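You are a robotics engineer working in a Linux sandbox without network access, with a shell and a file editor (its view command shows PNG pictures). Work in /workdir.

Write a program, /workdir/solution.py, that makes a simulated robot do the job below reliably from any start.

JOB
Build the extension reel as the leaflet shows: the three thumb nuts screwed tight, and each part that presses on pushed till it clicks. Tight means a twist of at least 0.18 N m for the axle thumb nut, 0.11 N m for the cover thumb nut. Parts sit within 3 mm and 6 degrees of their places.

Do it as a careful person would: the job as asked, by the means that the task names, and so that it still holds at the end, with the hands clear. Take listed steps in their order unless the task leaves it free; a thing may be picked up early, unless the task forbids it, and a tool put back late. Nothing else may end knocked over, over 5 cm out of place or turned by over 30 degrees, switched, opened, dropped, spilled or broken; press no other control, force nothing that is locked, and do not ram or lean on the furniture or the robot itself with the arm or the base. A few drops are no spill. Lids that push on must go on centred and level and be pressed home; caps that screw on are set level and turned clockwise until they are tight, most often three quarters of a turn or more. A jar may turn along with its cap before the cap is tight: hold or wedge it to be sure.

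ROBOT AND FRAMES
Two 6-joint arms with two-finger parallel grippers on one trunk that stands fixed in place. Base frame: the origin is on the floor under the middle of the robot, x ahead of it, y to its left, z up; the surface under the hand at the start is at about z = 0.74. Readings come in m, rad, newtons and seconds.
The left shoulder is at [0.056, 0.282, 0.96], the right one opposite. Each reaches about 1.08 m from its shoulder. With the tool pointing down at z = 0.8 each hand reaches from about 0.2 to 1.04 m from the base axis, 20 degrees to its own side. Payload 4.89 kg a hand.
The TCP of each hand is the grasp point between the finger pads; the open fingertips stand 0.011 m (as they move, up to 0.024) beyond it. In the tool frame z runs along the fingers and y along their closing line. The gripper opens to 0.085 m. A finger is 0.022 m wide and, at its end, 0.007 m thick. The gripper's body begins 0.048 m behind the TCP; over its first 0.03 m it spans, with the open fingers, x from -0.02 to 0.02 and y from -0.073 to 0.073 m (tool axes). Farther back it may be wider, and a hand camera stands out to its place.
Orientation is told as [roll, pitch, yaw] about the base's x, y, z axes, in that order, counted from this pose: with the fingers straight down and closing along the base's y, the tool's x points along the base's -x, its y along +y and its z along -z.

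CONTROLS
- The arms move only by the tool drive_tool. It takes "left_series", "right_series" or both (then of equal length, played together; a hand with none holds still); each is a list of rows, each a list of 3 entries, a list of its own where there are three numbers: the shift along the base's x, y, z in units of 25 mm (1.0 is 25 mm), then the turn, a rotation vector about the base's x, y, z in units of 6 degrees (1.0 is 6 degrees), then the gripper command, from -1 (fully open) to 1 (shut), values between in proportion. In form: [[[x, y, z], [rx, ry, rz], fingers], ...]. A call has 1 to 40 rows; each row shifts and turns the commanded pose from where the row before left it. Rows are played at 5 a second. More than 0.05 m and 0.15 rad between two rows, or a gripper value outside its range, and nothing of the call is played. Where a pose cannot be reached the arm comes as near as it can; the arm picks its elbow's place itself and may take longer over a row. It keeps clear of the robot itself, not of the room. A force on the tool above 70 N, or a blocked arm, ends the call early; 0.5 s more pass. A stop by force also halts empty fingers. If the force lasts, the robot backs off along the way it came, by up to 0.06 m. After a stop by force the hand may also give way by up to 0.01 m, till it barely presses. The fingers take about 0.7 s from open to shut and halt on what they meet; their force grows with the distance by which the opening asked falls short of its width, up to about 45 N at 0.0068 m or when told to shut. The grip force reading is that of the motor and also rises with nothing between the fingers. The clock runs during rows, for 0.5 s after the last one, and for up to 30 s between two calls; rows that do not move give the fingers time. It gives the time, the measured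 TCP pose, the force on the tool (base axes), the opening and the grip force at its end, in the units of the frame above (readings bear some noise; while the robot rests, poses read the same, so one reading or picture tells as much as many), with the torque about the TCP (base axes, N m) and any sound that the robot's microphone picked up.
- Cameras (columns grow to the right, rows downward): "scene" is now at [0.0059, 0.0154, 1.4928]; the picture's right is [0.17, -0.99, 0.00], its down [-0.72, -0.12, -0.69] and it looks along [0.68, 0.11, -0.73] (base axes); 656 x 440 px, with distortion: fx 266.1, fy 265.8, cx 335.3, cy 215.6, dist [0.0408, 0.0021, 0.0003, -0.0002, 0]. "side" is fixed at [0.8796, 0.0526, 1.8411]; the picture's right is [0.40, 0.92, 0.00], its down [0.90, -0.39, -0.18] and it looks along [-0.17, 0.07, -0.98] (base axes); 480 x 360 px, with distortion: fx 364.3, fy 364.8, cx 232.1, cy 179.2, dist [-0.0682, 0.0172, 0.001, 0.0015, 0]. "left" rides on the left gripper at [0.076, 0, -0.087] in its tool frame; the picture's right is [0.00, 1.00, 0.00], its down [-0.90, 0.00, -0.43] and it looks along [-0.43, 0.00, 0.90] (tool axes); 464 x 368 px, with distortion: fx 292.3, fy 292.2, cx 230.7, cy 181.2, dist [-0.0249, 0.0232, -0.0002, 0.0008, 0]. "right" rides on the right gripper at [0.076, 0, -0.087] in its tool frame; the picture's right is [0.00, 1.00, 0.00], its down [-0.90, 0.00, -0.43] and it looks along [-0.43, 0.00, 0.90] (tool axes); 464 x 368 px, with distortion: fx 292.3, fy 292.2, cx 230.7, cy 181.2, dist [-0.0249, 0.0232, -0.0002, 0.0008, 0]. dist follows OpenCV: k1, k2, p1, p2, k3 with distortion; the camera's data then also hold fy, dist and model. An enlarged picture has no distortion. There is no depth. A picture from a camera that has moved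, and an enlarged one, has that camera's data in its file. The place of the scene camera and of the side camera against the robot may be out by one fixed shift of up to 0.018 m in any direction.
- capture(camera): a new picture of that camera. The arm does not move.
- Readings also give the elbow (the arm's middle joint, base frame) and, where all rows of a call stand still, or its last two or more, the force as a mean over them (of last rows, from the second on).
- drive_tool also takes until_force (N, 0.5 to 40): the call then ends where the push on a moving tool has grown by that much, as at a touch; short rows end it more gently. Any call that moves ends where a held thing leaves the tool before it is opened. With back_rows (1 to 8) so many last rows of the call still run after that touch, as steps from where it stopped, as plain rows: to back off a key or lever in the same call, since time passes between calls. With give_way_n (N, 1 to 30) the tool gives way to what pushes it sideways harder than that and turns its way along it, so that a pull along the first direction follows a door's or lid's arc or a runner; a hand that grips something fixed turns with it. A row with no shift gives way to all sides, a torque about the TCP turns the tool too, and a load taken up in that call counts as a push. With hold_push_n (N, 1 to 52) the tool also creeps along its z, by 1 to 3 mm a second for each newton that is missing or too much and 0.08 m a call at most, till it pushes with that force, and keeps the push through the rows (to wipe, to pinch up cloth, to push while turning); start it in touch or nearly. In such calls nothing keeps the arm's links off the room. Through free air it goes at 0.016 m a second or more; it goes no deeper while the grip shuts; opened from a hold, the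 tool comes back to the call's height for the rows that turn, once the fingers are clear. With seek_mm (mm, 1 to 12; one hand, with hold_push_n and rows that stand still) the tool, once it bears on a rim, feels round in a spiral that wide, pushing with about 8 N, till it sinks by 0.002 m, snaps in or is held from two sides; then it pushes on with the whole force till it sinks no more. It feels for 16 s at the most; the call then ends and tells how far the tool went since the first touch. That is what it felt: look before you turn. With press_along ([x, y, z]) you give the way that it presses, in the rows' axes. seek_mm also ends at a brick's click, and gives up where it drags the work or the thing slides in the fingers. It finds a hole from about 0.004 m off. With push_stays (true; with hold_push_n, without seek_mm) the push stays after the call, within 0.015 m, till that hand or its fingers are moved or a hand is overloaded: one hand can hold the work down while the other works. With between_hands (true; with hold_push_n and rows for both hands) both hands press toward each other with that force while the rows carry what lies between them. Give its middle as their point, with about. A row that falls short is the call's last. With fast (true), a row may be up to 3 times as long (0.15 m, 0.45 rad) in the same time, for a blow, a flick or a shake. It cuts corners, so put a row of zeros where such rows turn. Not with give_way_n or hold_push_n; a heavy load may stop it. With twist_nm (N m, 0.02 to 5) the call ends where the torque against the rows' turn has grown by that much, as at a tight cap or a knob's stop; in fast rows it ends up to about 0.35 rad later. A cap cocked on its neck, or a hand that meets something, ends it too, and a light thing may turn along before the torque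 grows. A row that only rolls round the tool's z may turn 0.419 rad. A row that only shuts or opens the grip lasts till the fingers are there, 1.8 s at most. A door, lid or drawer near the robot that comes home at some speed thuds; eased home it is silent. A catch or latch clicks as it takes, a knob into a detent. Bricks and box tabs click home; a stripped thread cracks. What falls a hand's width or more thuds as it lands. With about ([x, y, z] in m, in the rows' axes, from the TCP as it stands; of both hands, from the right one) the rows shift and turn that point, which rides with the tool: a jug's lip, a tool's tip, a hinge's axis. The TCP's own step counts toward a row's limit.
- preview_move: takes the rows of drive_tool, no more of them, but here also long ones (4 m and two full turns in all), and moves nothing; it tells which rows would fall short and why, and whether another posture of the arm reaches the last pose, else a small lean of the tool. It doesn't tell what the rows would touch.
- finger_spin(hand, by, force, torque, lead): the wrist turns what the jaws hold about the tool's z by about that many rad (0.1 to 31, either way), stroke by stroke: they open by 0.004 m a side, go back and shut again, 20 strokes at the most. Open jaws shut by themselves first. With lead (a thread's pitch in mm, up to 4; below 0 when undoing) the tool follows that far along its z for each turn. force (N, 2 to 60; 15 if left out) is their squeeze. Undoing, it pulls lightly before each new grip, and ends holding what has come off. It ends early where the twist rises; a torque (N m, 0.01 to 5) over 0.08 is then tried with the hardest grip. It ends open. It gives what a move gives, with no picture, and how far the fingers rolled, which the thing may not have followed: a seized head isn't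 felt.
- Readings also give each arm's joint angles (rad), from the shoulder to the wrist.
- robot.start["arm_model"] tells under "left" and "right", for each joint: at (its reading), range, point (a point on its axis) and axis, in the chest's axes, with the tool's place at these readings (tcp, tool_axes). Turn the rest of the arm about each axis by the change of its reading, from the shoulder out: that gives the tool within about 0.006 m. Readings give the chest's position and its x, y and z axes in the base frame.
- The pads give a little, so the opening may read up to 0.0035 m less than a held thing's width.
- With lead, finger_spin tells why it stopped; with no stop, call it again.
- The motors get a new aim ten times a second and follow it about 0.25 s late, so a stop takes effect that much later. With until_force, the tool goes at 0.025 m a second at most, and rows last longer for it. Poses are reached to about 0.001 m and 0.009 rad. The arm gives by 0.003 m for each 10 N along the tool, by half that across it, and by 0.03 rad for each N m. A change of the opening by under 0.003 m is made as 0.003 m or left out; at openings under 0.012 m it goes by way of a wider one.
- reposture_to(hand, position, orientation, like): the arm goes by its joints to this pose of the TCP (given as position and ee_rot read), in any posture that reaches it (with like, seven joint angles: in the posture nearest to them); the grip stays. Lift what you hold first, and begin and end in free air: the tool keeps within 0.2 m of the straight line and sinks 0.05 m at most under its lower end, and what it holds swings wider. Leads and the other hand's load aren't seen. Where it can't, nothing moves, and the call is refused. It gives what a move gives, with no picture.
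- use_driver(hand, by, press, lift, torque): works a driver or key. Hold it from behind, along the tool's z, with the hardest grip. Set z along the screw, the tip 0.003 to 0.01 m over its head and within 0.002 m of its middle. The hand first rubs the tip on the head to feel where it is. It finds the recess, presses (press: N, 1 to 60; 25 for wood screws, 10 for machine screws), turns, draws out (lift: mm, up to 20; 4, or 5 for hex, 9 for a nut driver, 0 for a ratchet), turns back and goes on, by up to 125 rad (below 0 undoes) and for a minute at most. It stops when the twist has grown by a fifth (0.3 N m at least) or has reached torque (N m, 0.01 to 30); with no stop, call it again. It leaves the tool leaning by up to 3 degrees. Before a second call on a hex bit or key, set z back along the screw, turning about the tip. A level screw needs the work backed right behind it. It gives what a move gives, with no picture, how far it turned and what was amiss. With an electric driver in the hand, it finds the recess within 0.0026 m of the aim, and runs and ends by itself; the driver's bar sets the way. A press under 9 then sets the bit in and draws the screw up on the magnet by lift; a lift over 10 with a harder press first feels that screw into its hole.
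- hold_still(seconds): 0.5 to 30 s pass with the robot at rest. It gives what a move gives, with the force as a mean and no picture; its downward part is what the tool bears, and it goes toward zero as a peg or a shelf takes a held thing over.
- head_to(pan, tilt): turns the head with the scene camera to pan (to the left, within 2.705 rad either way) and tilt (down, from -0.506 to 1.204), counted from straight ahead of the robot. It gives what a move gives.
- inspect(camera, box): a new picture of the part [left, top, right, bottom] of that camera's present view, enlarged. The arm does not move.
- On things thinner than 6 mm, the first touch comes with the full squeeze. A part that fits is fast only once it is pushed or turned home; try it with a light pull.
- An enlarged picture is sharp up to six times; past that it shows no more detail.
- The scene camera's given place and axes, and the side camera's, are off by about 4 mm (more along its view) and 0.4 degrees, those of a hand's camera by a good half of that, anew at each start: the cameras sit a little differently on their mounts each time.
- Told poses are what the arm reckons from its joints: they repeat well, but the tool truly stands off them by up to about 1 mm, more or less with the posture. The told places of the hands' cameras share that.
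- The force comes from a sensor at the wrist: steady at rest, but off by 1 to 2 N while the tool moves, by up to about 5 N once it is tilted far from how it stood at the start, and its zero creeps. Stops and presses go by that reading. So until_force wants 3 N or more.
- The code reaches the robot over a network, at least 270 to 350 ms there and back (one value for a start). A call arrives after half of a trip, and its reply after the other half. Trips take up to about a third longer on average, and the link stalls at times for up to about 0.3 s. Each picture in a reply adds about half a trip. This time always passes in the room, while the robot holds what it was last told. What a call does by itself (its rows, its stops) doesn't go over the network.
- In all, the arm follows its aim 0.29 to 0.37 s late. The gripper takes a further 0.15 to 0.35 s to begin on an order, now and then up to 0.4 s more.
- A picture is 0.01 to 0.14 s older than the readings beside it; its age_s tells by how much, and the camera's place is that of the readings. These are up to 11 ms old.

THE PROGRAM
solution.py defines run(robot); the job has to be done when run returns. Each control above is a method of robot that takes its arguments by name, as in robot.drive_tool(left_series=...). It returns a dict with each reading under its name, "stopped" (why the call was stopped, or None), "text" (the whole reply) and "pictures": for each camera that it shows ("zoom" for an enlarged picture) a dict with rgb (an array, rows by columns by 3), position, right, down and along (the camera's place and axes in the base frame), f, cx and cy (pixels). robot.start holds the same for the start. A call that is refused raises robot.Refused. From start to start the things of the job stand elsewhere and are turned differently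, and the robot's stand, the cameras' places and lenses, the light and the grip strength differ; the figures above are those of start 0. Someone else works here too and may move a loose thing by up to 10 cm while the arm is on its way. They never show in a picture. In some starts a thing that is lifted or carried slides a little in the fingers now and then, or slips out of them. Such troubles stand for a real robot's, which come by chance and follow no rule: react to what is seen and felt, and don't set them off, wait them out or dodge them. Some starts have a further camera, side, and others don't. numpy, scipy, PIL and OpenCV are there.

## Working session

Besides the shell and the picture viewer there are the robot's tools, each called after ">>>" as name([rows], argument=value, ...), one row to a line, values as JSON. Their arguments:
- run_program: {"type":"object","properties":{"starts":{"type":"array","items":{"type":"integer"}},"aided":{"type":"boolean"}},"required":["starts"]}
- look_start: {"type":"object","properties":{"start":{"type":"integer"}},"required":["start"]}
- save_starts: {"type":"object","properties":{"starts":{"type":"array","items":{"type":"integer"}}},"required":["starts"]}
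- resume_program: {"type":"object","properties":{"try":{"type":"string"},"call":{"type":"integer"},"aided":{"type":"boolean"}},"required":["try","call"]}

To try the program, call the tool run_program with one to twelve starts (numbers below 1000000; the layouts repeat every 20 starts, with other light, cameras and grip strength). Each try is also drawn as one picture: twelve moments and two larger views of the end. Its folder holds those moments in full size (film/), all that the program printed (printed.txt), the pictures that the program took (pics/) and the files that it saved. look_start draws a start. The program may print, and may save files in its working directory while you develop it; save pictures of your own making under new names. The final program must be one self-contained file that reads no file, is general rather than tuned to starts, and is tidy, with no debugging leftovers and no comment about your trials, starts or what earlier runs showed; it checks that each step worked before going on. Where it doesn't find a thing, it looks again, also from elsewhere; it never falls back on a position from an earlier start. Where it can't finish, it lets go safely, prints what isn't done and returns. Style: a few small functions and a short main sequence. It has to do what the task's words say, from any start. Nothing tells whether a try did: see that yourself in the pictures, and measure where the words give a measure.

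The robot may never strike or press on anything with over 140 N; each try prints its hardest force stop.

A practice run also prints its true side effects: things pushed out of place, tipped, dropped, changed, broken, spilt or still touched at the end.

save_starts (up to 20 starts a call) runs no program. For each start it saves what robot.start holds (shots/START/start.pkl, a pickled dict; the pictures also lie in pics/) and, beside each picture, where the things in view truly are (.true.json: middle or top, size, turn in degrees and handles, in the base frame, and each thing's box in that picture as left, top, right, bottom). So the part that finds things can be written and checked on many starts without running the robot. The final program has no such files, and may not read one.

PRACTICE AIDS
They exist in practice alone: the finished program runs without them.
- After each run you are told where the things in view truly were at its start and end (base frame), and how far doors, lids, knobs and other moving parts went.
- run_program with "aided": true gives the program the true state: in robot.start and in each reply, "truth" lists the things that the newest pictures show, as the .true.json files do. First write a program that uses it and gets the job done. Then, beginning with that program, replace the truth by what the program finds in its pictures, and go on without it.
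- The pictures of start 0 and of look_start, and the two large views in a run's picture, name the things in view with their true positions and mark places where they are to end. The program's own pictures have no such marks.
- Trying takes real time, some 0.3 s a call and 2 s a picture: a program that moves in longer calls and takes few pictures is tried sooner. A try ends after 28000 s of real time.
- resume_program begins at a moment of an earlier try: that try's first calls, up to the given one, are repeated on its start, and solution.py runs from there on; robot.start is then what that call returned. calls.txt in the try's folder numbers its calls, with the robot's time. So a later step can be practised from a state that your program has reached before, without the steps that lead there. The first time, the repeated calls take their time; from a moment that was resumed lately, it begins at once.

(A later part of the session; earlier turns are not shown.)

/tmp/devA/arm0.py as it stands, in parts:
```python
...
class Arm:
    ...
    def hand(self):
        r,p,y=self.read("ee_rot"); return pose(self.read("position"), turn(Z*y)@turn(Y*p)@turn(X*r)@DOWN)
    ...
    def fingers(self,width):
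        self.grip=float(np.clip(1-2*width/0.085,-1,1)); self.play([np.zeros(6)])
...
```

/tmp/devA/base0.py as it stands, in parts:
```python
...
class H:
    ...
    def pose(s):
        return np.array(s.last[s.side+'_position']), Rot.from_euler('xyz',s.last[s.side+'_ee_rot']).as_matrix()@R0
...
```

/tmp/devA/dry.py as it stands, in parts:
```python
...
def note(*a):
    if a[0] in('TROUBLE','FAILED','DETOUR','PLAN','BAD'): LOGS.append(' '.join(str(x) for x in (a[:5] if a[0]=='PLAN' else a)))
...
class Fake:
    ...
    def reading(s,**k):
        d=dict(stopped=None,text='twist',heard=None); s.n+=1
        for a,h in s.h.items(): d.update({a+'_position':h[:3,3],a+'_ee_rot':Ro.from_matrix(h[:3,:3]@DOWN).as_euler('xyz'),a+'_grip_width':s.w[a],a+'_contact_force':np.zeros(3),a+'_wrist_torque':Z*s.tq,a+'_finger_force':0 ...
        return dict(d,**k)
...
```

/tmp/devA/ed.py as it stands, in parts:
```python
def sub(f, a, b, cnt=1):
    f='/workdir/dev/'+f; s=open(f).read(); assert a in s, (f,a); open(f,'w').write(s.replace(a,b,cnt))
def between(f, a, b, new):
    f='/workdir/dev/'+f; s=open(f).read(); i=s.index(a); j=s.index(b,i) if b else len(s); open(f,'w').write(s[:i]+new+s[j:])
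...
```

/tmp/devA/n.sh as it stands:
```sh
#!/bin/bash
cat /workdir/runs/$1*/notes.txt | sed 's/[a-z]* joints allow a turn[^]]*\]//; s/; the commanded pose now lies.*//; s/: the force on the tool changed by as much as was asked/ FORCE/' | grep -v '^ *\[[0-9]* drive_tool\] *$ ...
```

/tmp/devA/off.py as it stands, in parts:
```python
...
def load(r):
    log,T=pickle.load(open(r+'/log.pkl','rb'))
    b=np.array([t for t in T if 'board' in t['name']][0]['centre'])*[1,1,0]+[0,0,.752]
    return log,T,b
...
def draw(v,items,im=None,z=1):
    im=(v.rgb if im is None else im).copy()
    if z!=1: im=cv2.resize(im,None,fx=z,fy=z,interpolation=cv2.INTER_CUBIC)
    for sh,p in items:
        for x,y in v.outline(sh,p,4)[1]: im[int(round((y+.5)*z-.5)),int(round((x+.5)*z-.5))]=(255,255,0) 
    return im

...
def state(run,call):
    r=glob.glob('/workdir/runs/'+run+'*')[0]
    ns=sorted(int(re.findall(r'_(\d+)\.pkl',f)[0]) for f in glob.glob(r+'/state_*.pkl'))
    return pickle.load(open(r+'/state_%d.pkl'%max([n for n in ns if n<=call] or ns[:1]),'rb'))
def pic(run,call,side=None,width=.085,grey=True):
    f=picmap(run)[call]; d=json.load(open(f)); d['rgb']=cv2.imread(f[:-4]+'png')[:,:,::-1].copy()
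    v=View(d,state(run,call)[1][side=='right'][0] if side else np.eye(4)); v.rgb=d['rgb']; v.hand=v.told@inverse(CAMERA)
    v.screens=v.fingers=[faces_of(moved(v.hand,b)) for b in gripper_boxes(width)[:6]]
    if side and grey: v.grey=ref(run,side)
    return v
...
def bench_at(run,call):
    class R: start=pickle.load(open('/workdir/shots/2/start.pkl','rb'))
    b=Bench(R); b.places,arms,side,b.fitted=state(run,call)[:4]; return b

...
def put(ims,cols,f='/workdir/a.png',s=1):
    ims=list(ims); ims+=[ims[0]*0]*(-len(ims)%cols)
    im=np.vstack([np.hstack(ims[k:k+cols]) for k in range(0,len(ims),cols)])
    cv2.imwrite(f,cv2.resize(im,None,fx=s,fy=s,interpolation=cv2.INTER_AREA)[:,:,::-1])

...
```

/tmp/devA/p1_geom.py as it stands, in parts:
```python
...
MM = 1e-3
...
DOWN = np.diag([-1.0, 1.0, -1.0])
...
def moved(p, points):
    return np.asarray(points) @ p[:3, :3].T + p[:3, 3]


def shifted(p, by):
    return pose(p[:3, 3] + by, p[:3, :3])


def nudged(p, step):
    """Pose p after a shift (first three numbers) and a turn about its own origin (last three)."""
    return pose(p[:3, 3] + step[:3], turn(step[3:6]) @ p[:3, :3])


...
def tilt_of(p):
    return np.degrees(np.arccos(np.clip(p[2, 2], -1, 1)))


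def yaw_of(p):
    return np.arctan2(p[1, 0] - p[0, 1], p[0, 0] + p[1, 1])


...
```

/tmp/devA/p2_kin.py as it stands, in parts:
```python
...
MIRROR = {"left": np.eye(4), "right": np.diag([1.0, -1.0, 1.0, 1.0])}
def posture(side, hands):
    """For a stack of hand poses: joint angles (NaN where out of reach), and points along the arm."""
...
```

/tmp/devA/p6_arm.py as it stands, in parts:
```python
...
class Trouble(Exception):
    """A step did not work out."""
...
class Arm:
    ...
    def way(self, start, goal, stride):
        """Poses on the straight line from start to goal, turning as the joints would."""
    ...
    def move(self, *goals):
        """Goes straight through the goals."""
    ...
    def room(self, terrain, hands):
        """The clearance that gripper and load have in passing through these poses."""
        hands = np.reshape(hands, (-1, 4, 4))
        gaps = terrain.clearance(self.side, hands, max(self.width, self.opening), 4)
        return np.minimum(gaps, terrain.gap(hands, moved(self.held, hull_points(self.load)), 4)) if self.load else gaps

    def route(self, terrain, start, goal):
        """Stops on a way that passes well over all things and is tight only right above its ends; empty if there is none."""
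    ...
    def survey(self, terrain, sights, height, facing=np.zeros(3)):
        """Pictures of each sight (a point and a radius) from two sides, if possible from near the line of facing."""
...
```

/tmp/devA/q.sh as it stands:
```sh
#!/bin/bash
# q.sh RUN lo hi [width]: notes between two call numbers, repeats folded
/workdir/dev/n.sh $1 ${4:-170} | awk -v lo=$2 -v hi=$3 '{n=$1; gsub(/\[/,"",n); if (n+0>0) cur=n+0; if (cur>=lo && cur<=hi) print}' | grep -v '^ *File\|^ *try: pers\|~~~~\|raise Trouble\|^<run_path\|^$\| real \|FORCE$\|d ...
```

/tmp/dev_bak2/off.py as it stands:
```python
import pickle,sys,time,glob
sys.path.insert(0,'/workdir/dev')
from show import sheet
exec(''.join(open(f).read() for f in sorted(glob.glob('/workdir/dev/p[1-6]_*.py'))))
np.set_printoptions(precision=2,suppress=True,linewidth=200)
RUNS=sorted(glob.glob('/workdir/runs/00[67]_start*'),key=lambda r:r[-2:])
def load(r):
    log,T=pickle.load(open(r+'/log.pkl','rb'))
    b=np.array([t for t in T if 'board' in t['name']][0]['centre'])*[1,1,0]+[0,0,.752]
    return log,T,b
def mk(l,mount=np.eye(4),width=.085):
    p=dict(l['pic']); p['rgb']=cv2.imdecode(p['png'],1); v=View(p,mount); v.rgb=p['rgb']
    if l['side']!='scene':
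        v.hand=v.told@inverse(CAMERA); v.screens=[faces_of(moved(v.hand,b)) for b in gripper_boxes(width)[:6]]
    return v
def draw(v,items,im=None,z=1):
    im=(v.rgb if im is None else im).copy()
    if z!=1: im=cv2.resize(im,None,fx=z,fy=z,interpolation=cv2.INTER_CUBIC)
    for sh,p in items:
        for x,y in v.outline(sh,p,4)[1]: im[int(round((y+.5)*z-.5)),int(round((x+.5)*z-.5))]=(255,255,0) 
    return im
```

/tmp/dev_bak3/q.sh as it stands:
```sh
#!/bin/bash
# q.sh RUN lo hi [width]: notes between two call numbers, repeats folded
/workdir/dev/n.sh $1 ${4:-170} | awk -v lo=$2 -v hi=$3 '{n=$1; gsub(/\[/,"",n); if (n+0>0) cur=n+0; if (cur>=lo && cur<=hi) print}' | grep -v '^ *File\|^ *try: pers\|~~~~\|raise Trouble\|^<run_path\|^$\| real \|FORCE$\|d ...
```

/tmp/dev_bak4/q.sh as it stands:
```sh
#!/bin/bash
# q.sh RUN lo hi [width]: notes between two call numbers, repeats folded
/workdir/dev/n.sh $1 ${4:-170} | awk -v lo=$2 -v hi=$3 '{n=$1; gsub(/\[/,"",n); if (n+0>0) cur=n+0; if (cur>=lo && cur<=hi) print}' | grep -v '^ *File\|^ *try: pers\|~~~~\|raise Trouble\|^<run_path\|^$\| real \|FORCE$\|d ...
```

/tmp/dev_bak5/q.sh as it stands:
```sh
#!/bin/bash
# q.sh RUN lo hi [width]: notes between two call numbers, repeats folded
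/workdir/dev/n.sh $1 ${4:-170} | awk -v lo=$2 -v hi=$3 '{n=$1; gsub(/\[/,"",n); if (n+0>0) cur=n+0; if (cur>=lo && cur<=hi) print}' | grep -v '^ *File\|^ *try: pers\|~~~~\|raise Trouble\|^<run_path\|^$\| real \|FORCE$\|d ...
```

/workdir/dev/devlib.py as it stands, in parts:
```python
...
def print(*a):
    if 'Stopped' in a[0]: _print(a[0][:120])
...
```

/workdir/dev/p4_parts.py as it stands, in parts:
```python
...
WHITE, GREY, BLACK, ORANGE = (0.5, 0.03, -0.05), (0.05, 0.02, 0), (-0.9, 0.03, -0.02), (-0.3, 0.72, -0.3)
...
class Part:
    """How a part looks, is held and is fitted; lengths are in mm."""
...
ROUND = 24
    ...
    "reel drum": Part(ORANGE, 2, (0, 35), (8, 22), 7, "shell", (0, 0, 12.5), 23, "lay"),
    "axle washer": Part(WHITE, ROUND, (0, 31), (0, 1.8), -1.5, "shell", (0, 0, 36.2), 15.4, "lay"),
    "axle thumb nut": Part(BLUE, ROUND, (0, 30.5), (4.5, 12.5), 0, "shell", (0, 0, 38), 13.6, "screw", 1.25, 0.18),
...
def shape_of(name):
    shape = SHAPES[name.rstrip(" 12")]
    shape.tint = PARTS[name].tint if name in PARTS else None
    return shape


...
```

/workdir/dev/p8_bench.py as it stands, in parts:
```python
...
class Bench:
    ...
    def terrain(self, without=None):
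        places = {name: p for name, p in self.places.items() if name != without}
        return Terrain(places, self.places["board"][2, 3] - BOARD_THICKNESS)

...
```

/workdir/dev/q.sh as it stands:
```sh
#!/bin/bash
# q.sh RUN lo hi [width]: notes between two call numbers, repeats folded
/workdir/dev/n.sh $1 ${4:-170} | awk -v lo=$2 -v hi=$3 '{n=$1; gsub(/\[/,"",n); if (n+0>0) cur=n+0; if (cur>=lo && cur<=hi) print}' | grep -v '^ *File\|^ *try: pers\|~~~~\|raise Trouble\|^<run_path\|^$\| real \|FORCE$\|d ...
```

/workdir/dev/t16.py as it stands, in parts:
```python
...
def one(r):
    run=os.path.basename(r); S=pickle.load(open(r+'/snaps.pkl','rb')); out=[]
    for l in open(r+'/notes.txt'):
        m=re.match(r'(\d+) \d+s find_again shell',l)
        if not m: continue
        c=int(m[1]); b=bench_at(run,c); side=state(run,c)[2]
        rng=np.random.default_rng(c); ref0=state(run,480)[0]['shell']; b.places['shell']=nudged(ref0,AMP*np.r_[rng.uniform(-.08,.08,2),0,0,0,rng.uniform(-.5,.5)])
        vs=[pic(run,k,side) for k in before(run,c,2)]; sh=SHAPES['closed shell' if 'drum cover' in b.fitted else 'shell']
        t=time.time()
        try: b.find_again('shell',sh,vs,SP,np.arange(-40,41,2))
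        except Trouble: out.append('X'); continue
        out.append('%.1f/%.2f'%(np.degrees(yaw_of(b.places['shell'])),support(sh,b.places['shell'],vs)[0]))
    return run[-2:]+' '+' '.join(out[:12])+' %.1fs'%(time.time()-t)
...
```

>>> resume_program(try="027_start84", call=403)

```text
start 84: the program ran to its end; ended at 1101 s after 0 calls; force stops 0; side effects: none; picture: runs/028_start84/film.png
truly, at the start (base frame, m): bearing bush middle [0.889, 0.462, 0.753], turned 82.0 degrees; reel drum middle [0.639, 0.27, 0.781], turned 160.0 degrees; axle washer middle [0.783, 0.387, 0.761], turned -90.0 degrees; drum cover middle [0.802, -0.176, 0.763], turned 94.0 degrees; axle thumb nut middle [0.697, 0.446, 0.747], turned -125.0 degrees; lead guide middle [0.916, 0.281, 0.746], turned -14.0 degrees; cover thumb nut middle [0.754, -0.421, 0.752], turned -63.0 degrees; cover thumb nut middle [0.943, -0.25, 0.752], turned 94.0 degrees; thermal cutout middle [0.947, -0.317, 0.748], turned 42.0 degrees; reset button middle [0.627, -0.087, 0.758], turned -46.0 degrees; socket module middle [0.624, 0.428, 0.766], turned -7.0 degrees; crank grip middle [0.677, -0.343, 0.763], turned 25.0 degrees; carrying handle middle [0.623, -0.187, 0.762], turned -177.0 degrees; reel shell middle [0.753, 0.03, 0.778], turned -90.0 degrees; reel parts board middle [0.748, 0.03, 0.755], turned -90.0 degrees
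truly, at the end (base frame, m): bearing bush middle [0.744, 0.031, 0.774], turned 44.0 degrees; reel drum middle [0.745, 0.03, 0.793], turned 80.0 degrees; axle washer middle [0.745, 0.03, 0.789], turned -130.0 degrees; drum cover middle [0.802, -0.176, 0.763], turned 94.0 degrees; axle thumb nut middle [0.744, 0.031, 0.797], turned 124.0 degrees; lead guide middle [0.916, 0.281, 0.746], turned -14.0 degrees; cover thumb nut middle [0.823, -0.407, 0.752], turned -60.0 degrees; cover thumb nut middle [0.943, -0.25, 0.752], turned 94.0 degrees; thermal cutout middle [0.947, -0.317, 0.748], turned 42.0 degrees; reset button middle [0.627, -0.087, 0.758], turned -46.0 degrees; socket module middle [0.624, 0.428, 0.766], turned -7.0 degrees; crank grip middle [0.676, -0.342, 0.762], turned 91.0 degrees; carrying handle middle [0.868, 0.019, 0.779], turned -96.0 degrees; reel shell middle [0.754, 0.03, 0.778], turned -96.0 degrees; reel leaflet middle [1.023, 0.03, 0.873], turned -90.0 degrees; reel parts board middle [0.748, 0.03, 0.755], turned -90.0 degrees
time_s: 1100.6
left_position: [0.867, 0.0174, 0.8361]
left_ee_rot: [-0.004, 0.0, -1.667]
left_contact_force: [0.1, -0.2, -0.8]
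left_wrist_torque: [0.01, 0.05, 0.0]
left_grip_width: 0.0288
left_finger_force: 0.1
left_joint angles: [0.314, 1.234, 0.0, 0.391, 1.623, 1.569, -1.354]
left_elbow: [0.44, 0.2899, 1.0998]
right_position: [0.4198, -0.3291, 1.0491]
right_ee_rot: [-0.005, -0.002, -0.002]
right_contact_force: [-0.4, 0.2, -0.2]
right_wrist_torque: [-0.06, -0.08, 0.0]
right_grip_width: 0.0848
right_finger_force: 0.1
right_joint angles: [-0.119, -0.335, 0.0, 2.087, 1.754, 1.574, -0.117]
right_elbow: [-0.078, -0.396, 1.3609]
left joints allow a turn about the tool's z of: [1.571, -4.363]
chest position: [0.0001, 0.0001, 0.9602]
chest axes: [[1.0, 0.0, 0.0], [0.0, 1.0, 0.0], [0.0, 0.0, 1.0]]
head pan, tilt: [-0.002, 0.799]
```

```bash
cd /workdir/dev; cat > t20.py <<'E'
from off import *
import traceback
b=bench_at('027_start84',403)
st=state('027_start84',403)
arm=b.arms[0]; arm.mount,arm.skew,arm.opening,arm.grey=st[1][0]
arm.reading=pickle.load(open('/workdir/runs/028_start84/reading.pkl','rb'))
T=b.terrain(); print(arm.hand,posture('left',arm.hand)[0],arm.room(T,arm.hand))
def mv(s,*g): print('move',len(g)); s.now=g[-1]; Arm.hand=property(lambda s:s.now)
Arm.move=mv; Arm.look=lambda *a:None
name=HANDLE; shape=shape_of(name); middle=moved(b.places[name],shape.middle)
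try: arm.survey(T,[(middle, shape.radius + 0.012), (middle, max(0.07, shape.radius))],0.045+0.8*shape.radius)
except Trouble as e: print(e)
arm.opening=OPEN
print(arm.room(T,arm.hand),arm.goal)
for g in (arm.goal,arm.home,pose([0.6, 0.2, 1.0], DOWN)):
    P=np.array(arm.way(arm.hand,g,5*MM)); print(arm.room(T,P)*1e3)
E
OMP_NUM_THREADS=1 python3 t20.py
```

```text
[[ 0.1   1.   -0.    0.87]
 [ 1.   -0.1  -0.    0.02]
 [-0.   -0.   -1.    0.84]
 [ 0.    0.    0.    1.  ]] [[ 0.31  1.24  0.38  1.62  1.57 -1.35]] [0.02]
the left arm found no free way
[0.02] [[-0.67  0.69  0.26  0.84]
 [ 0.69  0.71 -0.13  0.03]
 [-0.28  0.09 -0.96  0.87]
 [ 0.    0.    0.    1.  ]]
[11.72 13.91 10.56 13.13 15.89 18.85 22.05 26.29 40.42 49.3 ]
[ 11.23  12.8    8.38   9.96  11.54  13.12  14.71  32.39  33.98  35.57  37.16  38.78  40.37  41.96  43.61  45.2   46.79  48.38  49.96  51.56  53.22  54.81  56.39  57.98  59.57  61.16  62.75  64.41
  66.7   68.28  69.87  71.46  73.04  74.63  76.22  77.8   79.39  80.98 117.56 119.15 120.73 122.37 140.95 142.54 144.13 145.72 147.31 148.9  150.49 152.08 153.67 155.26 156.85 158.44 160.03 161.62
 163.21 164.8  166.39 167.98 169.57 171.16 172.75 174.34 175.93 177.52 179.11 180.7  182.29 183.88 185.47 187.06 188.65 190.24 191.83 193.42 195.01 196.6  198.19 199.78 201.37 202.96 204.55 206.14
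 207.74 209.33 210.92 212.51 214.1  215.69 217.28 197.34 192.94 194.53 196.11 197.7  199.29 200.88 202.47 231.59 240.63 242.22 243.81 245.4  251.66 253.25 254.84 256.43 258.02 259.61 261.2  262.79
 264.38 265.97 267.56 269.16 270.75 272.34 273.93 275.52 277.11 278.7  280.29 281.88 283.47 285.06 286.65 288.24 289.83 291.42 293.01 294.6  296.19 297.78 299.37]
[ 11.89   8.13  10.36  12.59  14.84  17.1   19.35  21.6   23.85  26.1   44.5   54.42  56.66  52.9   55.14  57.38  59.62  61.87  64.11  65.37  67.62  69.87  72.12  74.38  76.63  78.54  80.73  83.03
  85.28  87.53  89.77  92.02  94.26  96.51  98.76 101.01 103.26 105.51 107.8  110.05 112.3  115.15 117.39 119.64 121.89 124.14 126.39 128.64 130.89 133.14 135.39 137.65 174.89 177.14 179.39 181.65
 183.9  203.42 205.68 207.93 210.19 212.44 214.7  216.95 219.21 221.46 223.72 225.97 228.23 230.48 232.74 234.99 237.25]
```

```bash
cd /workdir/dev; cp -r /workdir/dev /tmp/dev_bak6; cat ed.py; python3 - <<'E'
from ed import *
between(A,'    def route(self','    def fingers(self','''    def route(self, terrain, start, goal, gap):
        """Stops on a way that keeps a gap over all things and is tighter only right above its ends; empty if there is none."""
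        ends = np.array([start, goal])
        tight = self.room(terrain, ends) - 4 * MM
        for lift, pull in sorted(itertools.product((0, 0.03, 0.06, 0.1, 0.16), (0, 0.04, 0.1, 0.2)), key=sum):
            level = max(start[2, 3], goal[2, 3]) + lift
            stops = [shifted(p, [-pull, 0, level - p[2, 3]]) for p in ends] if lift or pull else []
            poses = np.array([p for a, b in zip([start, *stops], [*stops, goal]) for p in self.way(a, b, 5 * MM)])
            apart = poses[:, None] - ends
            aside = np.linalg.norm(apart[..., :2, 3], axis=2) + 0.07 * np.linalg.norm(apart[..., :3, :3], axis=(2, 3))
            needed = np.where(aside < 3 * MM, tight, tight.clip(-0.02) + 1.5 * aside).min(1)
            if (self.room(terrain, poses) >= np.minimum(needed, gap)).all():
                return [*stops, goal]
        return []

    def unwind(self, terrain):
        """Leaves a cramped pose, or one at the end of a joint's range, for the roomiest one close by."""
        options = [self.hand] + [nudged(self.hand, np.r_[-back, 0, up, self.hand[:3, 2] * roll])
                                 for roll, up, back in itertools.product((0, 0.3, -0.3), (0, 0.02), (0, 0.02, 0.05))]
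        self.move(options[self.room(terrain, options).clip(0, 0.04).argmax()])

    def travel(self, terrain, goal):
        """Goes to the goal, if need be by way of an easy pose or with less room."""
        self.goal = goal
        for gap in (0.025 if self.load else 0.017, 0.006):
            if stops := self.route(terrain, self.hand, goal, gap):
                return self.move(*stops)
            for easy in (pose([0.6, 0.2 * MIRROR[self.side][1, 1], 1.0], DOWN), self.home):
                if (first := self.route(terrain, self.hand, easy, gap)) and (second := self.route(terrain, easy, goal, gap)):
                    note('DETOUR') # DEV
                    return self.move(*first, *second)
            note('TIGHT WAY') # DEV
        self.unwind(terrain)
        raise Trouble(f"the {self.side} arm found no free way")

''')
E
OMP_NUM_THREADS=1 python3 t20.py | head -9; grep -n "route(" p*.py dry.py mc.py
```

```text
def sub(f, a, b, cnt=1):
    f='/workdir/dev/'+f; s=open(f).read(); assert a in s, (f,a); open(f,'w').write(s.replace(a,b,cnt))
def between(f, a, b, new):
    f='/workdir/dev/'+f; s=open(f).read(); i=s.index(a); j=s.index(b,i) if b else len(s); open(f,'w').write(s[:i]+new+s[j:])
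G,K,V,P,T,A,L,B,W='p1_geom.py p2_kin.py p3_vision.py p4_parts.py p5_world.py p6_arm.py p7_plan.py p8_bench.py p9_work.py'.split()
[[ 0.1   1.   -0.    0.87]
 [ 1.   -0.1  -0.    0.02]
 [-0.   -0.   -1.    0.84]
 [ 0.    0.    0.    1.  ]] [[ 0.31  1.24  0.38  1.62  1.57 -1.35]] [0.02]
move 1
move 1
[0.06] [[ 0.7  -0.7   0.13  0.86]
 [-0.7  -0.71 -0.07  0.02]
 [ 0.14 -0.05 -0.99  0.88]
p6_arm.py:120:    def route(self, terrain, start, goal, gap):
p6_arm.py:145:            if stops := self.route(terrain, self.hand, goal, gap):
p6_arm.py:148:                if (first := self.route(terrain, self.hand, easy, gap)) and (second := self.route(terrain, easy, goal, gap)):
```

```bash
cd /workdir/dev; ./q.sh 027_start94 165 250 200
```

```text
166 414s SLID [(np.float64(0.7117145040760869), np.float64(486.84552001953125)), (np.float64(0.29687759287491405), np.float64(-43.144552612304665))]
166 414s hold [-1.49 -0.35 -0.11] [-0.06 0.38 -0.05] (0.71 486.85) 35.90
168 417s hold [-0.02 -0.02 -0.01] [ 0.02 -0.03 -0.01] (0.70 487.83) 35.90
172 424s at [ 0.34 -0.29 21.14] [-0.6 0.2 0.8]
 [173 drive_tool] | the left tool went since the first touch: [0.0016, 0.0003, -0.0219] | stopped in row 3 (left hand): it sank and bears again, or is held from two sides; the commanded pose is now
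173 429s at [ 2.02 0.32 -0.97] [-0.6 0.2 1.6]
175 432s KEPT reel drum in
181 441s follow shell [-0.23 -0.59 -0.68] 0.27 (0.71 1423.56)
181 441s fitted reel drum [0.91 0.65 0.28] tilt 0.25 (0.77 920.19) True
181 441s standing reel drum [0.91 0.65 0.28] [-0.13 0.21 -0.39]
181 441s KEPT fitting the reel drum
185 450s follow shell [0.5 0.69 1.26] 0.21 (0.59 156.46)
189 462s measure axle washer left [0.27 0.29 0.05] tilt 0.00 (0.90 506.11)
189 462s PLAN axle washer left seat seat 1.34 lean 0.00 pick 0.00 tips [ 0. 0. -1.5]
191 466s pregrasp [-0.27 -0.73 0. ] (0.82 252.38)
194 472s grip axle washer 31.00 22.90 0.5 [-1.1 0.2 5.1]
195 474s TROUBLE the fingers missed the axle washer
201 488s follow shell [-0.12 0.01 -0.27] 0.06 (0.52 68.35)
205 498s measure axle washer left [ 0.01 -0.2 -0.07] tilt 0.00 (0.90 500.71)
205 498s PLAN axle washer left seat seat 1.65 lean 0.00 pick 0.00 tips [ 0. 0. -1.5]
207 506s pregrasp [-0.21 0.13 -0. ] (0.92 303.58)
210 512s grip axle washer 31.00 23.70 0.3 [-0.2 1. 0.4]
211 513s TROUBLE the fingers missed the axle washer
217 526s follow shell [-0.04 0.05 0.1 ] 0.14 (0.53 73.85)
221 536s measure axle washer left [ 0.33 1.93 -0.13] tilt 0.00 (0.92 555.10)
221 536s PLAN axle washer left seat seat 2.23 lean 0.00 pick 0.00 tips [ 1.5 0. -1.5]
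223 542s pregrasp [-0.23 -0.84 -0.01] (0.91 341.88)
226 548s grip axle washer 31.00 30.40 42.0 [0.4 0.1 0. ]
229 554s hold [ 0.14 -0.82 0.1 ] [0.06 0.07 0.03] (0.71 195.54) 30.40
234 565s at [ 0.35 0.08 -0.75] [-0.2 0. 1.1]
236 568s KEPT axle washer in
242 576s follow shell [-0.28 -0.61 -1.56] -0.44 (0.72 544.23)
242 576s fitted axle washer [0.22 0.67 0.42] tilt 1.58 (0.87 558.01) True
242 576s standing axle washer [0.22 0.67 0.42] [ 1.06 1.17 -0.08]
242 576s KEPT fitting the axle washer
246 586s follow shell [0.26 0.37 0.87] 0.02 (0.53 71.24)
250 596s measure axle thumb nut left [-0.04 0.33 0.35] tilt 0.00 (0.71 479.75)
250 596s PLAN axle thumb nut left seat seat 0.48 lean 0.00 pick 0.00 tips [0. 0. 3.]
```

```bash
cd /workdir/dev; cat sn.py pp.py; cat > t21.py <<'E'
from off import *
run='027_start94'
S=pickle.load(open('/workdir/runs/'+run+'/snaps.pkl','rb'))
for s in S:
    if 'washer' in s[1]: print(s[0],s[1],s[3][:3,3]*1e3)
st=state(run,181); print(st[0]['board'][:3,3]*1e3,np.degrees(yaw_of(st[0]['board'])))
ims=[]
for c in (189,191,205,207,221,223):
    v=pic(run,c,'left'); print(c,v.hand[:3,3]*1e3,np.degrees(yaw_of(v.hand@pose(rotation=DOWN))),tilt_of(v.hand))
    ims.append(draw(v,[(SHAPES['board'],st[0]['board'])]))
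put(ims,3)
E
OMP_NUM_THREADS=1 python3 t21.py; grep -n "calibrated\|touch" ../runs/027_start94/notes.txt | head
```

```text
import sys,glob,cv2
sys.path.insert(0,'/workdir/dev')
from show import sheet
# sn.py scale cols RUN:call,call ...
ims=[]
for a in sys.argv[3:]:
    r,cs=a.split(':'); r=glob.glob('/workdir/runs/'+r+'*')[0]
    for c in cs.split(','):
        if c.endswith('-'): ims.append(cv2.imread(sorted(glob.glob(r+'/s_%04d_*.jpg'%int(c[:-1])))[0])[:,:,::-1])
        else: ims.append(cv2.imread(sorted(glob.glob(r+'/s_%04d_*.jpg'%int(c)))[-1])[:,:,::-1])
sheet(ims,int(sys.argv[2]),'/workdir/a.png',float(sys.argv[1]))
import sys; sys.path.insert(0,'/workdir/dev')
from off import *
# pp.py scale cols RUN:call,call  (call* = the two pictures up to it)
ims=[]
for a in sys.argv[3:]:
    r,cs=a.split(':')
    for c in cs.split(','):
        for k in before(r,int(c.rstrip('*')),2 if '*' in c else 1):
            im=np.clip(pic(r,k).rgb*1.25,0,255).astype(np.uint8); cv2.putText(im,'%s %d'%(r[-2:],k),(4,16),0,.55,(0,255,0)); ims.append(im)
sheet(ims,int(sys.argv[2]),'/workdir/a.png',float(sys.argv[1]))
88 axle washer [733.01 387.88 760.47]
189 axle washer [733.28 388.17 760.52]
205 axle washer [733.29 387.98 760.45]
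221 axle washer [733.62 389.91 760.32]
242 axle washer [693.17  32.05 788.03]
[696.55  30.96 752.25] 0.09906796094324703
189 [732.58 387.28 819.45] 90.07078809420601 179.71203497157066
191 [734.11 388.07 836.37] 2.504227305992428 179.89464349061925
205 [733.19 388.17 819.23] -89.71045347742826 179.8669715481207
207 [733.47 387.6  838.82] 152.1143777255598 179.80694227405968
221 [733.29 387.86 818.42] 89.88395405318283 179.75627030825936
223 [734.82 388.9  837.69] -27.83848548027908 179.76548976610403
7:25 47s touch -0.46 [0.1 0.  0.8]
8:26 48s calibrated left [692.91  31.55 752.02] 0.43 (0.67 2603.87) [ 0.63  1.27  1.34  0.1   6.07 -3.82]
13:56 98s touch 1.19 [-1.4 -0.3  1.9]
14:57 99s calibrated right [692.21  29.62 752.25] 0.11 (0.70 2836.78) [-0.04  0.49 -1.19  0.76  4.77  0.59]
58:   [173 drive_tool] left joints allow a turn about the tool's z of: [3.316, -2.618] | the left tool went since the first touch: [0.0016, 0.0003, -0.0219] | stopped in row 3 (left hand): it sank and bears again, or is held from two sides; the commanded pose is now the measured one
100:   [263 drive_tool] left joints allow a turn about the tool's z of: [3.142, -2.793] | the left tool went since the first touch: [0.0003, -0.0012, -0.0062] | stopped in row 3 (left hand): it sank and bears again, or is held from two sides; the commanded pose is now the measured one
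147:   [335 drive_tool] left joints allow a turn about the tool's z of: [1.571, -4.363] | the left tool went since the first touch: [-0.0001, -0.002, -0.0156] | heard: snap | stopped in row 3 (left hand): it sank and bears again, or is held from two sides; the commanded pose is now the measured one
```

View /workdir/a.png

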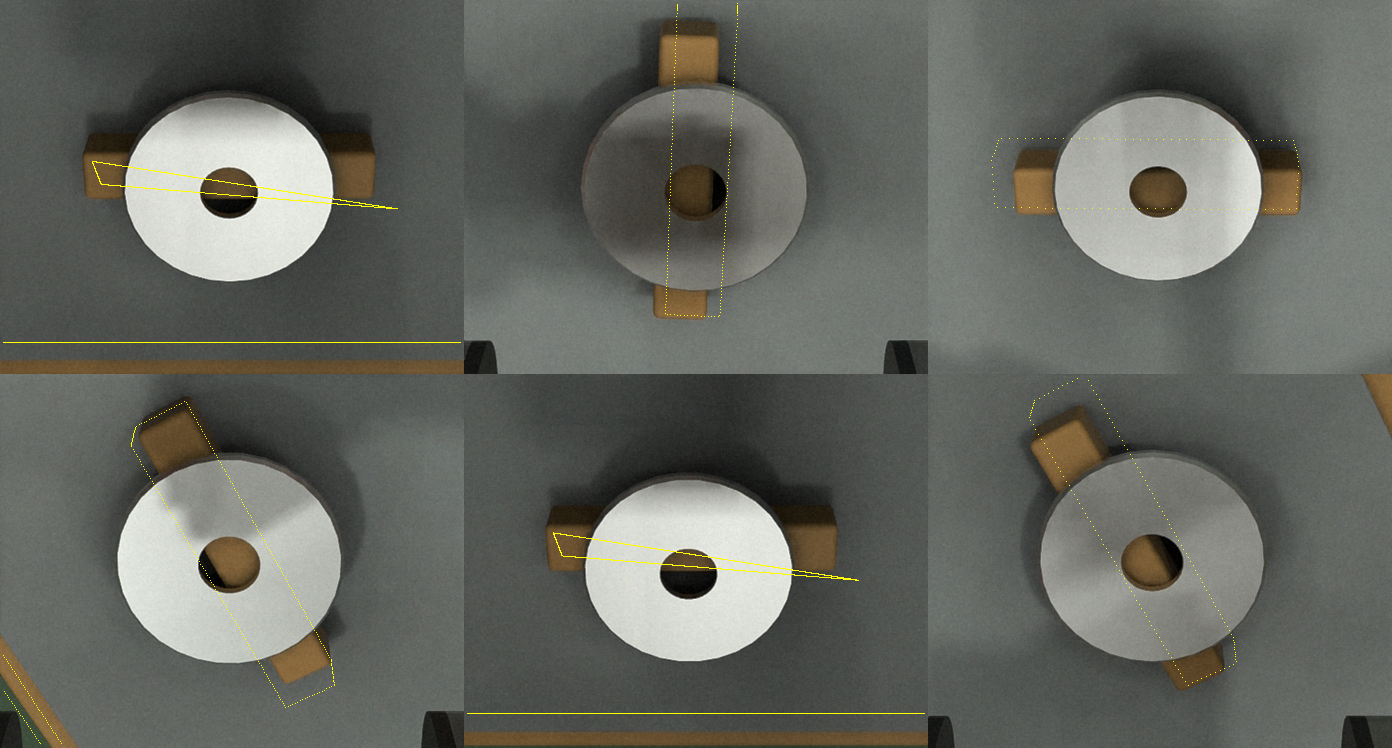

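```bash
cd /workdir/dev; python3 - <<'E'
from ed import *
sub(P,'Part(WHITE, ROUND, (0, 31), (0, 1.8), -1.5, "shell"','Part(WHITE, ROUND, (0, 31), (-1.5, 1.8), -3, "shell"')
E
./q.sh 027_start96 285 470 190 | grep -v "follow\|pregrasp"; echo; ./q.sh 027_start98 280 345 190 | grep -v "follow\|pregrasp"; echo; ./q.sh 027_start93 295 380 190 | grep -v "follow\|pregrasp"
```

```text
287 850s TROUBLE the fingers met something on their way to the carrying handle
294 867s measure carrying handle left [-0.01 1.76 -0.44] tilt 89.82 (0.65 416.31)
294 867s PLAN carrying handle left lay lay 1.87 lean 112.50 pick 22.68 tips [ 6. 45. 4.]
298 878s TROUBLE the fingers met something on their way to the carrying handle
304 891s measure carrying handle left [-0.07 0.01 0.38] tilt 90.96 (0.65 382.90)
304 891s PLAN carrying handle left lay lay 1.88 lean 112.50 pick 21.54 tips [-6. 45. 4.]
309 902s grip carrying handle 8.90 0.00 41.2 [-1.3 0.5 -0.9]
310 903s TROUBLE the fingers missed the carrying handle
314 912s find_again shell [-0. -0.15 -0.23] -0.13 (0.62 392.19)
318 922s find_again reel drum [-0.58 0.31 0.19] -0.14 (0.83 1287.01)
339 970s identify drum cover [ 0.69 -0.2 0.75] tilt 0.00 (0.74 624.54) True 10.38
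343 983s identify carrying handle [ 0.52 -0.26 0.76] tilt 88.17 (0.63 351.89) True 9.86
343 983s identify thermal cutout [ 0.52 -0.26 0.76] tilt 168.98 (0.46 62.84) True 18.05
343 983s identify crank grip [ 0.52 -0.26 0.76] tilt 92.58 (0.32 70.96) True 15.40
348 1003s identify socket module [0.54 0.17 0.75] tilt 0.00 (0.85 498.31) True 13.70
353 1020s identify thermal cutout [ 0.51 -0.14 0.75] tilt 90.03 (0.74 294.87) True 8.00
357 1032s identify crank grip [ 0.8 -0.41 0.74] tilt 86.07 (0.67 328.24) True 10.58
361 1043s identify cover thumb nut 1 [ 0.54 -0.12 0.75] tilt 0.00 (0.80 406.53) True 12.09
365 1054s identify cover thumb nut 2 [ 0.56 -0.21 0.75] tilt 0.00 (0.81 401.42) True 12.31
369 1064s identify reset button [ 0.85 -0.25 0.74] tilt 0.00 (0.86 219.55) True 6.68
374 1080s identify lead guide [0.61 0.41 0.75] tilt 90.01 (0.71 340.55) True 5.75
379 1097s measure carrying handle right [-0.18 0.02 0.5 ] tilt 90.21 (0.63 415.31)
379 1097s PLAN carrying handle right lay lay 2.86 lean 112.50 pick 22.29 tips [-3. 45. 4.]
384 1111s grip carrying handle 8.90 8.80 50.9 [-0.5 0.7 0.3]
387 1119s hold [-0.64 -0.12 -0.34] [-0.51 -0.2 -0.4 ] (0.80 251.34) 8.80
389 1124s set down [0.07 0.43 1.08]
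402 1152s measure carrying handle left [ 0.56 1.78 -1.78] tilt 89.45 (0.80 549.15)
402 1152s PLAN carrying handle left hand over hand over 1.29 lean 90.00 pick 22.44 tips [ 1.5 20.5 25. ]
407 1163s grip carrying handle 20.00 11.50 0.1 [-1.2 0.5 -0.3]
408 1165s TROUBLE the fingers missed the carrying handle
422 1198s measure carrying handle left [-25.69 38.54 -17.85] tilt 47.04 (0.42 173.04)
422 1198s TROUBLE the carrying handle is not where it was
434 1227s identify carrying handle [0.68 0.29 0.75] tilt 90.76 (0.79 415.60) True 9.48
446 1261s measure carrying handle left [ 0.28 0.18 -0.27] tilt 90.03 (0.80 572.98)
446 1261s PLAN carrying handle left hand over hand over 2.33 lean 90.00 pick 0.08 tips [ 6. 23.5 25. ]
451 1273s grip carrying handle 20.00 19.90 50.6 [-2.2 0.7 -0.3]
454 1279s hold [0.02 0.02 0.03] [0.47 0.29 0.29] (0.64 161.95) 19.90
454 1279s handover 2.73 [[ 0. 0.38 -0.92]
 [-0. -0.01 0.04]] [[ 1. -0. 0.01]
 [-0.02 0.02 0.02]]
457 1285s taker sees [ 0.83 -0.67 -0.74] [-0.25 -0.48 -0.18] (0.62 177.09)
459 1292s grip carrying handle 20.00 19.90 51.0 [ 5.5 -0.6 -0.1]
464 1305s hold [-0.26 0.34 -0.19] [-0.08 -0.12 -0.04] (0.57 135.08) 19.90
466 1307s hold [-0. 0.04 -0.01] [-0.14 0.02 0.03] (0.57 130.60) 19.90
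470 1315s at [ 0.4 0.52 12.33] [ 0.5 0.2 -0.9]

280 853s set down [ 0.53 -0.38 -0.98]
293 882s measure carrying handle left [-2.27 1.5 0.51] tilt 90.63 (0.81 573.84)
293 882s PLAN carrying handle left hand over hand over 1.35 lean 90.00 pick 11.23 tips [ 3. 23.5 25. ]
297 891s TROUBLE the fingers met something on their way to the carrying handle
311 925s measure carrying handle left [-28.49 68.18 -29.88] tilt 43.16 (0.39 146.39)
311 925s TROUBLE the carrying handle is not where it was
323 953s identify carrying handle [0.68 0.14 0.75] tilt 89.73 (0.77 421.06) True 9.19
335 987s measure carrying handle left [0.15 0.18 0.16] tilt 90.61 (0.81 550.55)
335 987s PLAN carrying handle left hand over hand over 2.60 lean 90.00 pick 22.51 tips [ 0. 22. 25.]
340 998s grip carrying handle 20.00 20.10 39.9 [ 0. -0.8 0.2]
343 1005s SLID [(np.float64(0.5499872651490025), np.float64(148.79615173339846)), (np.float64(0.5332734796065318), np.float64(150.95949096679686))]
343 1005s hold [-0.72 -0.33 0.14] [-0.21 -0.2 -0.05] (0.55 148.80) 20.10
343 1005s handover 2.75 [[ 0. 0.38 -0.92]
 [-0. -0.01 0.04]] [[ 0.93 -0.38 -0. ]
 [-0.02 0.03 0.03]]

296 874s SLID [(np.float64(0.3829667209382839), np.float64(67.35926513671875)), (np.float64(0.15745097360793192), np.float64(-26.297671508789065))]
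296 874s hold [ 0.28 -0.08 -0.03] [ 0.12 0.55 -0.09] (0.38 67.36) 19.90
298 876s SLID [(np.float64(0.37397281302257523), np.float64(55.01060180664062)), (np.float64(0.20898589093832706), np.float64(-9.150247192382807))]
298 876s hold [-0.15 -0.17 -0.1 ] [ 0.17 -0.27 0.09] (0.37 57.60) 19.90
300 882s set down [ 0.06 -0.06 -0.84]
313 910s measure carrying handle right [0.55 0.01 0.39] tilt 0.00 (0.79 513.86)
313 910s PLAN carrying handle right seat seat 2.72 lean 22.50 pick 22.50 tips [ 0. 1.5 19.5]
315 914s TROUBLE the carrying handle is not where it was
325 933s measure carrying handle right [-17.58 44.79 49.15] tilt 155.33 (0.40 150.03)
325 933s TROUBLE the carrying handle is not where it was
338 964s identify carrying handle [0.82 0.19 0.75] tilt 179.86 (0.81 436.20) True 8.46
342 976s measure carrying handle left [-0.22 0.09 -0.02] tilt 179.72 (0.79 577.14)
342 976s PLAN carrying handle left lay lay 2.58 lean 157.50 pick 22.78 tips [-1.5 45. 10. ]
347 988s grip carrying handle 8.90 8.90 37.6 [ 0.5 -0.5 0.9]
350 994s hold [ 0.13 -0.57 -0.1 ] [-0.47 -0.77 0.02] (0.82 306.66) 8.90
352 1000s set down [-0.26 0.09 -0.23]
365 1032s measure carrying handle right [ 1.67 0.97 -6.57] tilt 90.11 (0.81 568.11)
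365 1032s PLAN carrying handle right hand over hand over 2.26 lean 90.00 pick 22.39 tips [ 1.5 -20.5 25. ]
370 1043s grip carrying handle 20.00 19.90 38.0 [ 0.2 -0.2 1.1]
373 1050s SLID [(np.float64(0.572441816329956), np.float64(158.2054901123047)), (np.float64(0.37923284677358776), np.float64(66.11307373046876))]
373 1050s hold [-0.65 -0.25 0.6 ] [-0.03 -0.13 -0.02] (0.57 158.21) 19.90
373 1050s handover 1.28 [[-0. -0.71 -0.71]
 [ 0. 0.01 0.04]] [[ 0.92 0.38 0. ]
 [-0.02 -0.03 0.02]]
376 1057s taker sees [-1.79 -0.96 -0.59] [ 0.03 -0.43 -0.12] (0.59 189.98)
378 1063s grip carrying handle 20.00 19.90 37.6 [-1.1 -0.6 -0.8]
```

```bash
cd /workdir/dev; ./q.sh 027_start96 268 290 190; python3 pp.py 0.8 4 027_start96:294*,296,304*,306,343*,379*,381
```

```text
268 795s find_again shell [-0.48 -0.17 -0.4 ] 3.50 (0.62 392.28)
272 806s find_again reel drum [-0.47 0.22 0.43] -1.70 (0.83 1269.00)
278 822s follow shell [ 0.45 -0.22 -0.18] 0.10 (0.82 332.01)
278 822s fitted axle thumb nut [-0.08 0.09 0.23] tilt 0.56 (0.79 496.24) True
278 822s standing axle thumb nut [-0.08 0.09 0.23] [ 0.37 0.4 -0.09]
278 822s KEPT fitting the axle thumb nut
283 837s measure carrying handle right [0.22 0.1 0.19] tilt 90.19 (0.65 422.26)
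283 837s PLAN carrying handle right lay lay 1.72 lean 112.50 pick 22.31 tips [ 6. 45. 4.]
285 846s pregrasp [-0.13 0.12 -0.01] (0.69 250.84)
287 850s TROUBLE the fingers met something on their way to the carrying handle
```

View /workdir/a.png

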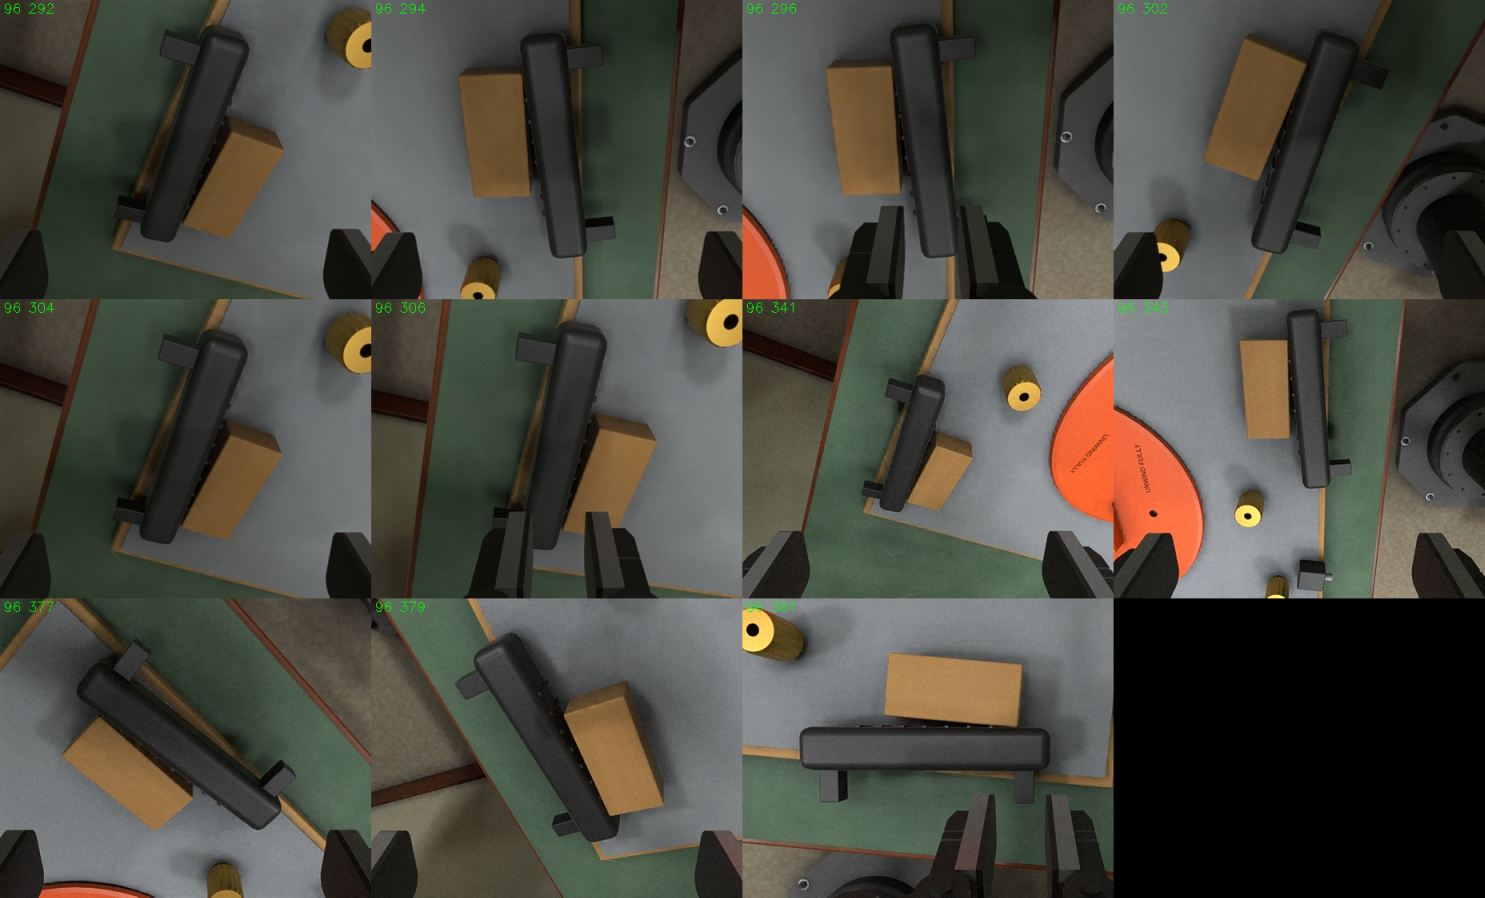

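```bash
cd /workdir/dev; cat > t21.py <<'E'
from off import *
run='027_start96'
S=pickle.load(open('/workdir/runs/'+run+'/snaps.pkl','rb'))
ims=[]
for s in S:
    if 'handle' in s[1] and s[0]<385:
        print(s[0],s[1],s[3][:3,3]*1e3,s[3][:3,:3].T.tolist())
for c,k,side in ((283,283,'right'),(285,283,'right'),(294,294,'left'),(296,294,'left'),(304,304,'left'),(306,304,'left')):
    p=[s[3] for s in S if s[0]==k][-1]
    v=pic(run,c,side); print(c,v.hand[:3,3]*1e3,v.hand[:3,:3].T.round(2).tolist())
    ims.append(draw(v,[(shape_of(HANDLE),p)]))
put(ims,3)
E
OMP_NUM_THREADS=1 python3 t21.py; grep -E "^(28[3-9]|29[0-9]|30[0-9]) " ../runs/027_start96/calls.txt | tr '\n' ' '
```

```text
79 carrying handle [ 485.34 -282.24  761.8 ] [[0.011766073202877269, 0.020441659455380744, -0.9997218103453052], [-0.08974765304398725, 0.9957774279130748, 0.01930473599709294], [0.9958950337733791, 0.08949554523847347, 0.01355098107104291]]
283 carrying handle [ 485.56 -282.14  761.99] [[-0.0038442311564315396, 0.0053379239373496775, -0.9999783639933694], [-0.0916973809959819, 0.995770789063372, 0.005667977292437145], [0.9957794997916427, 0.09171718604574035, -0.003338499446971104]]
294 carrying handle [ 485.55 -280.39  761.55] [[-0.0027110695899445264, -0.005281570419481787, 0.9999823774025132], [0.08765255765662852, -0.9961384403089443, -0.0050236316659394405], [0.9961474184265752, 0.08763739357584575, 0.003163543788607473]]
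304 carrying handle [ 485.48 -280.38  761.93] [[-0.016905861965145312, 0.0016455838779004467, -0.9998557315357633], [-0.08780710846426333, 0.9961325973705453, 0.0031241253105000265], [0.9959940278607902, 0.08784725669883729, -0.016695986228074305]]
343 carrying handle [ 485.94 -281.88  761.34] [[0.030995415373712483, 0.011893178207035853, -0.9994487663396991], [-0.09011721511458705, 0.995889991495449, 0.009056068638523498], [0.9954487288483533, 0.08978684286313941, 0.03193980405180404]]
379 carrying handle [ 485.76 -281.86  761.83] [[-0.004127417459853484, 0.00557142904955444, -0.9999759615128049], [-0.08634325093173674, 0.9962479359483165, 0.005907041328674586], [0.9962568983167202, 0.08636555619612095, -0.0036308758287020176]]
283 [ 533.48 -272.11  851.  ] [[0.36, 0.92, -0.16], [0.9, -0.39, -0.19], [-0.23, -0.08, -0.97]]
285 [ 475.12 -238.31  833.91] [[-0.92, -0.08, -0.38], [-0.09, 1.0, 0.0], [0.38, 0.03, -0.93]]
294 [ 508.39 -279.06  854.67] [[-0.03, -1.0, 0.01], [-1.0, 0.03, -0.01], [0.01, -0.01, -1.0]]
296 [ 508.29 -279.06  854.67] [[-0.03, -1.0, 0.01], [-1.0, 0.03, -0.01], [0.01, -0.01, -1.0]]
304 [ 503.23 -266.57  853.27] [[-0.38, 0.91, -0.15], [0.92, 0.39, 0.03], [0.09, -0.13, -0.99]]
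306 [ 502.07 -270.02  851.66] [[-0.26, 0.96, -0.13], [0.96, 0.27, 0.07], [0.1, -0.11, -0.99]]
283 837.5 s inspect 284 846.2 s drive_tool 285 846.6 s inspect 286 848.2 s drive_tool 287 850.4 s drive_tool 288 852.0 s drive_tool 289 853.7 s drive_tool 290 856.5 s drive_tool 291 861.4 s drive_tool 292 861.9 s inspect 293 867.4 s drive_tool 294 867.9 s inspect 295 873.6 s drive_tool 296 874.0 s inspect 297 876.2 s drive_tool 298 878.4 s drive_tool 299 880.1 s drive_tool 300 881.9 s drive_tool 301 884.2 s drive_tool 302 884.6 s inspect 303 890.7 s drive_tool 304 891.2 s inspect 305 897.2 s drive_tool 306 897.7 s inspect 307 899.0 s drive_tool 308 900.2 s drive_tool 309 901.7 s drive_tool 
```

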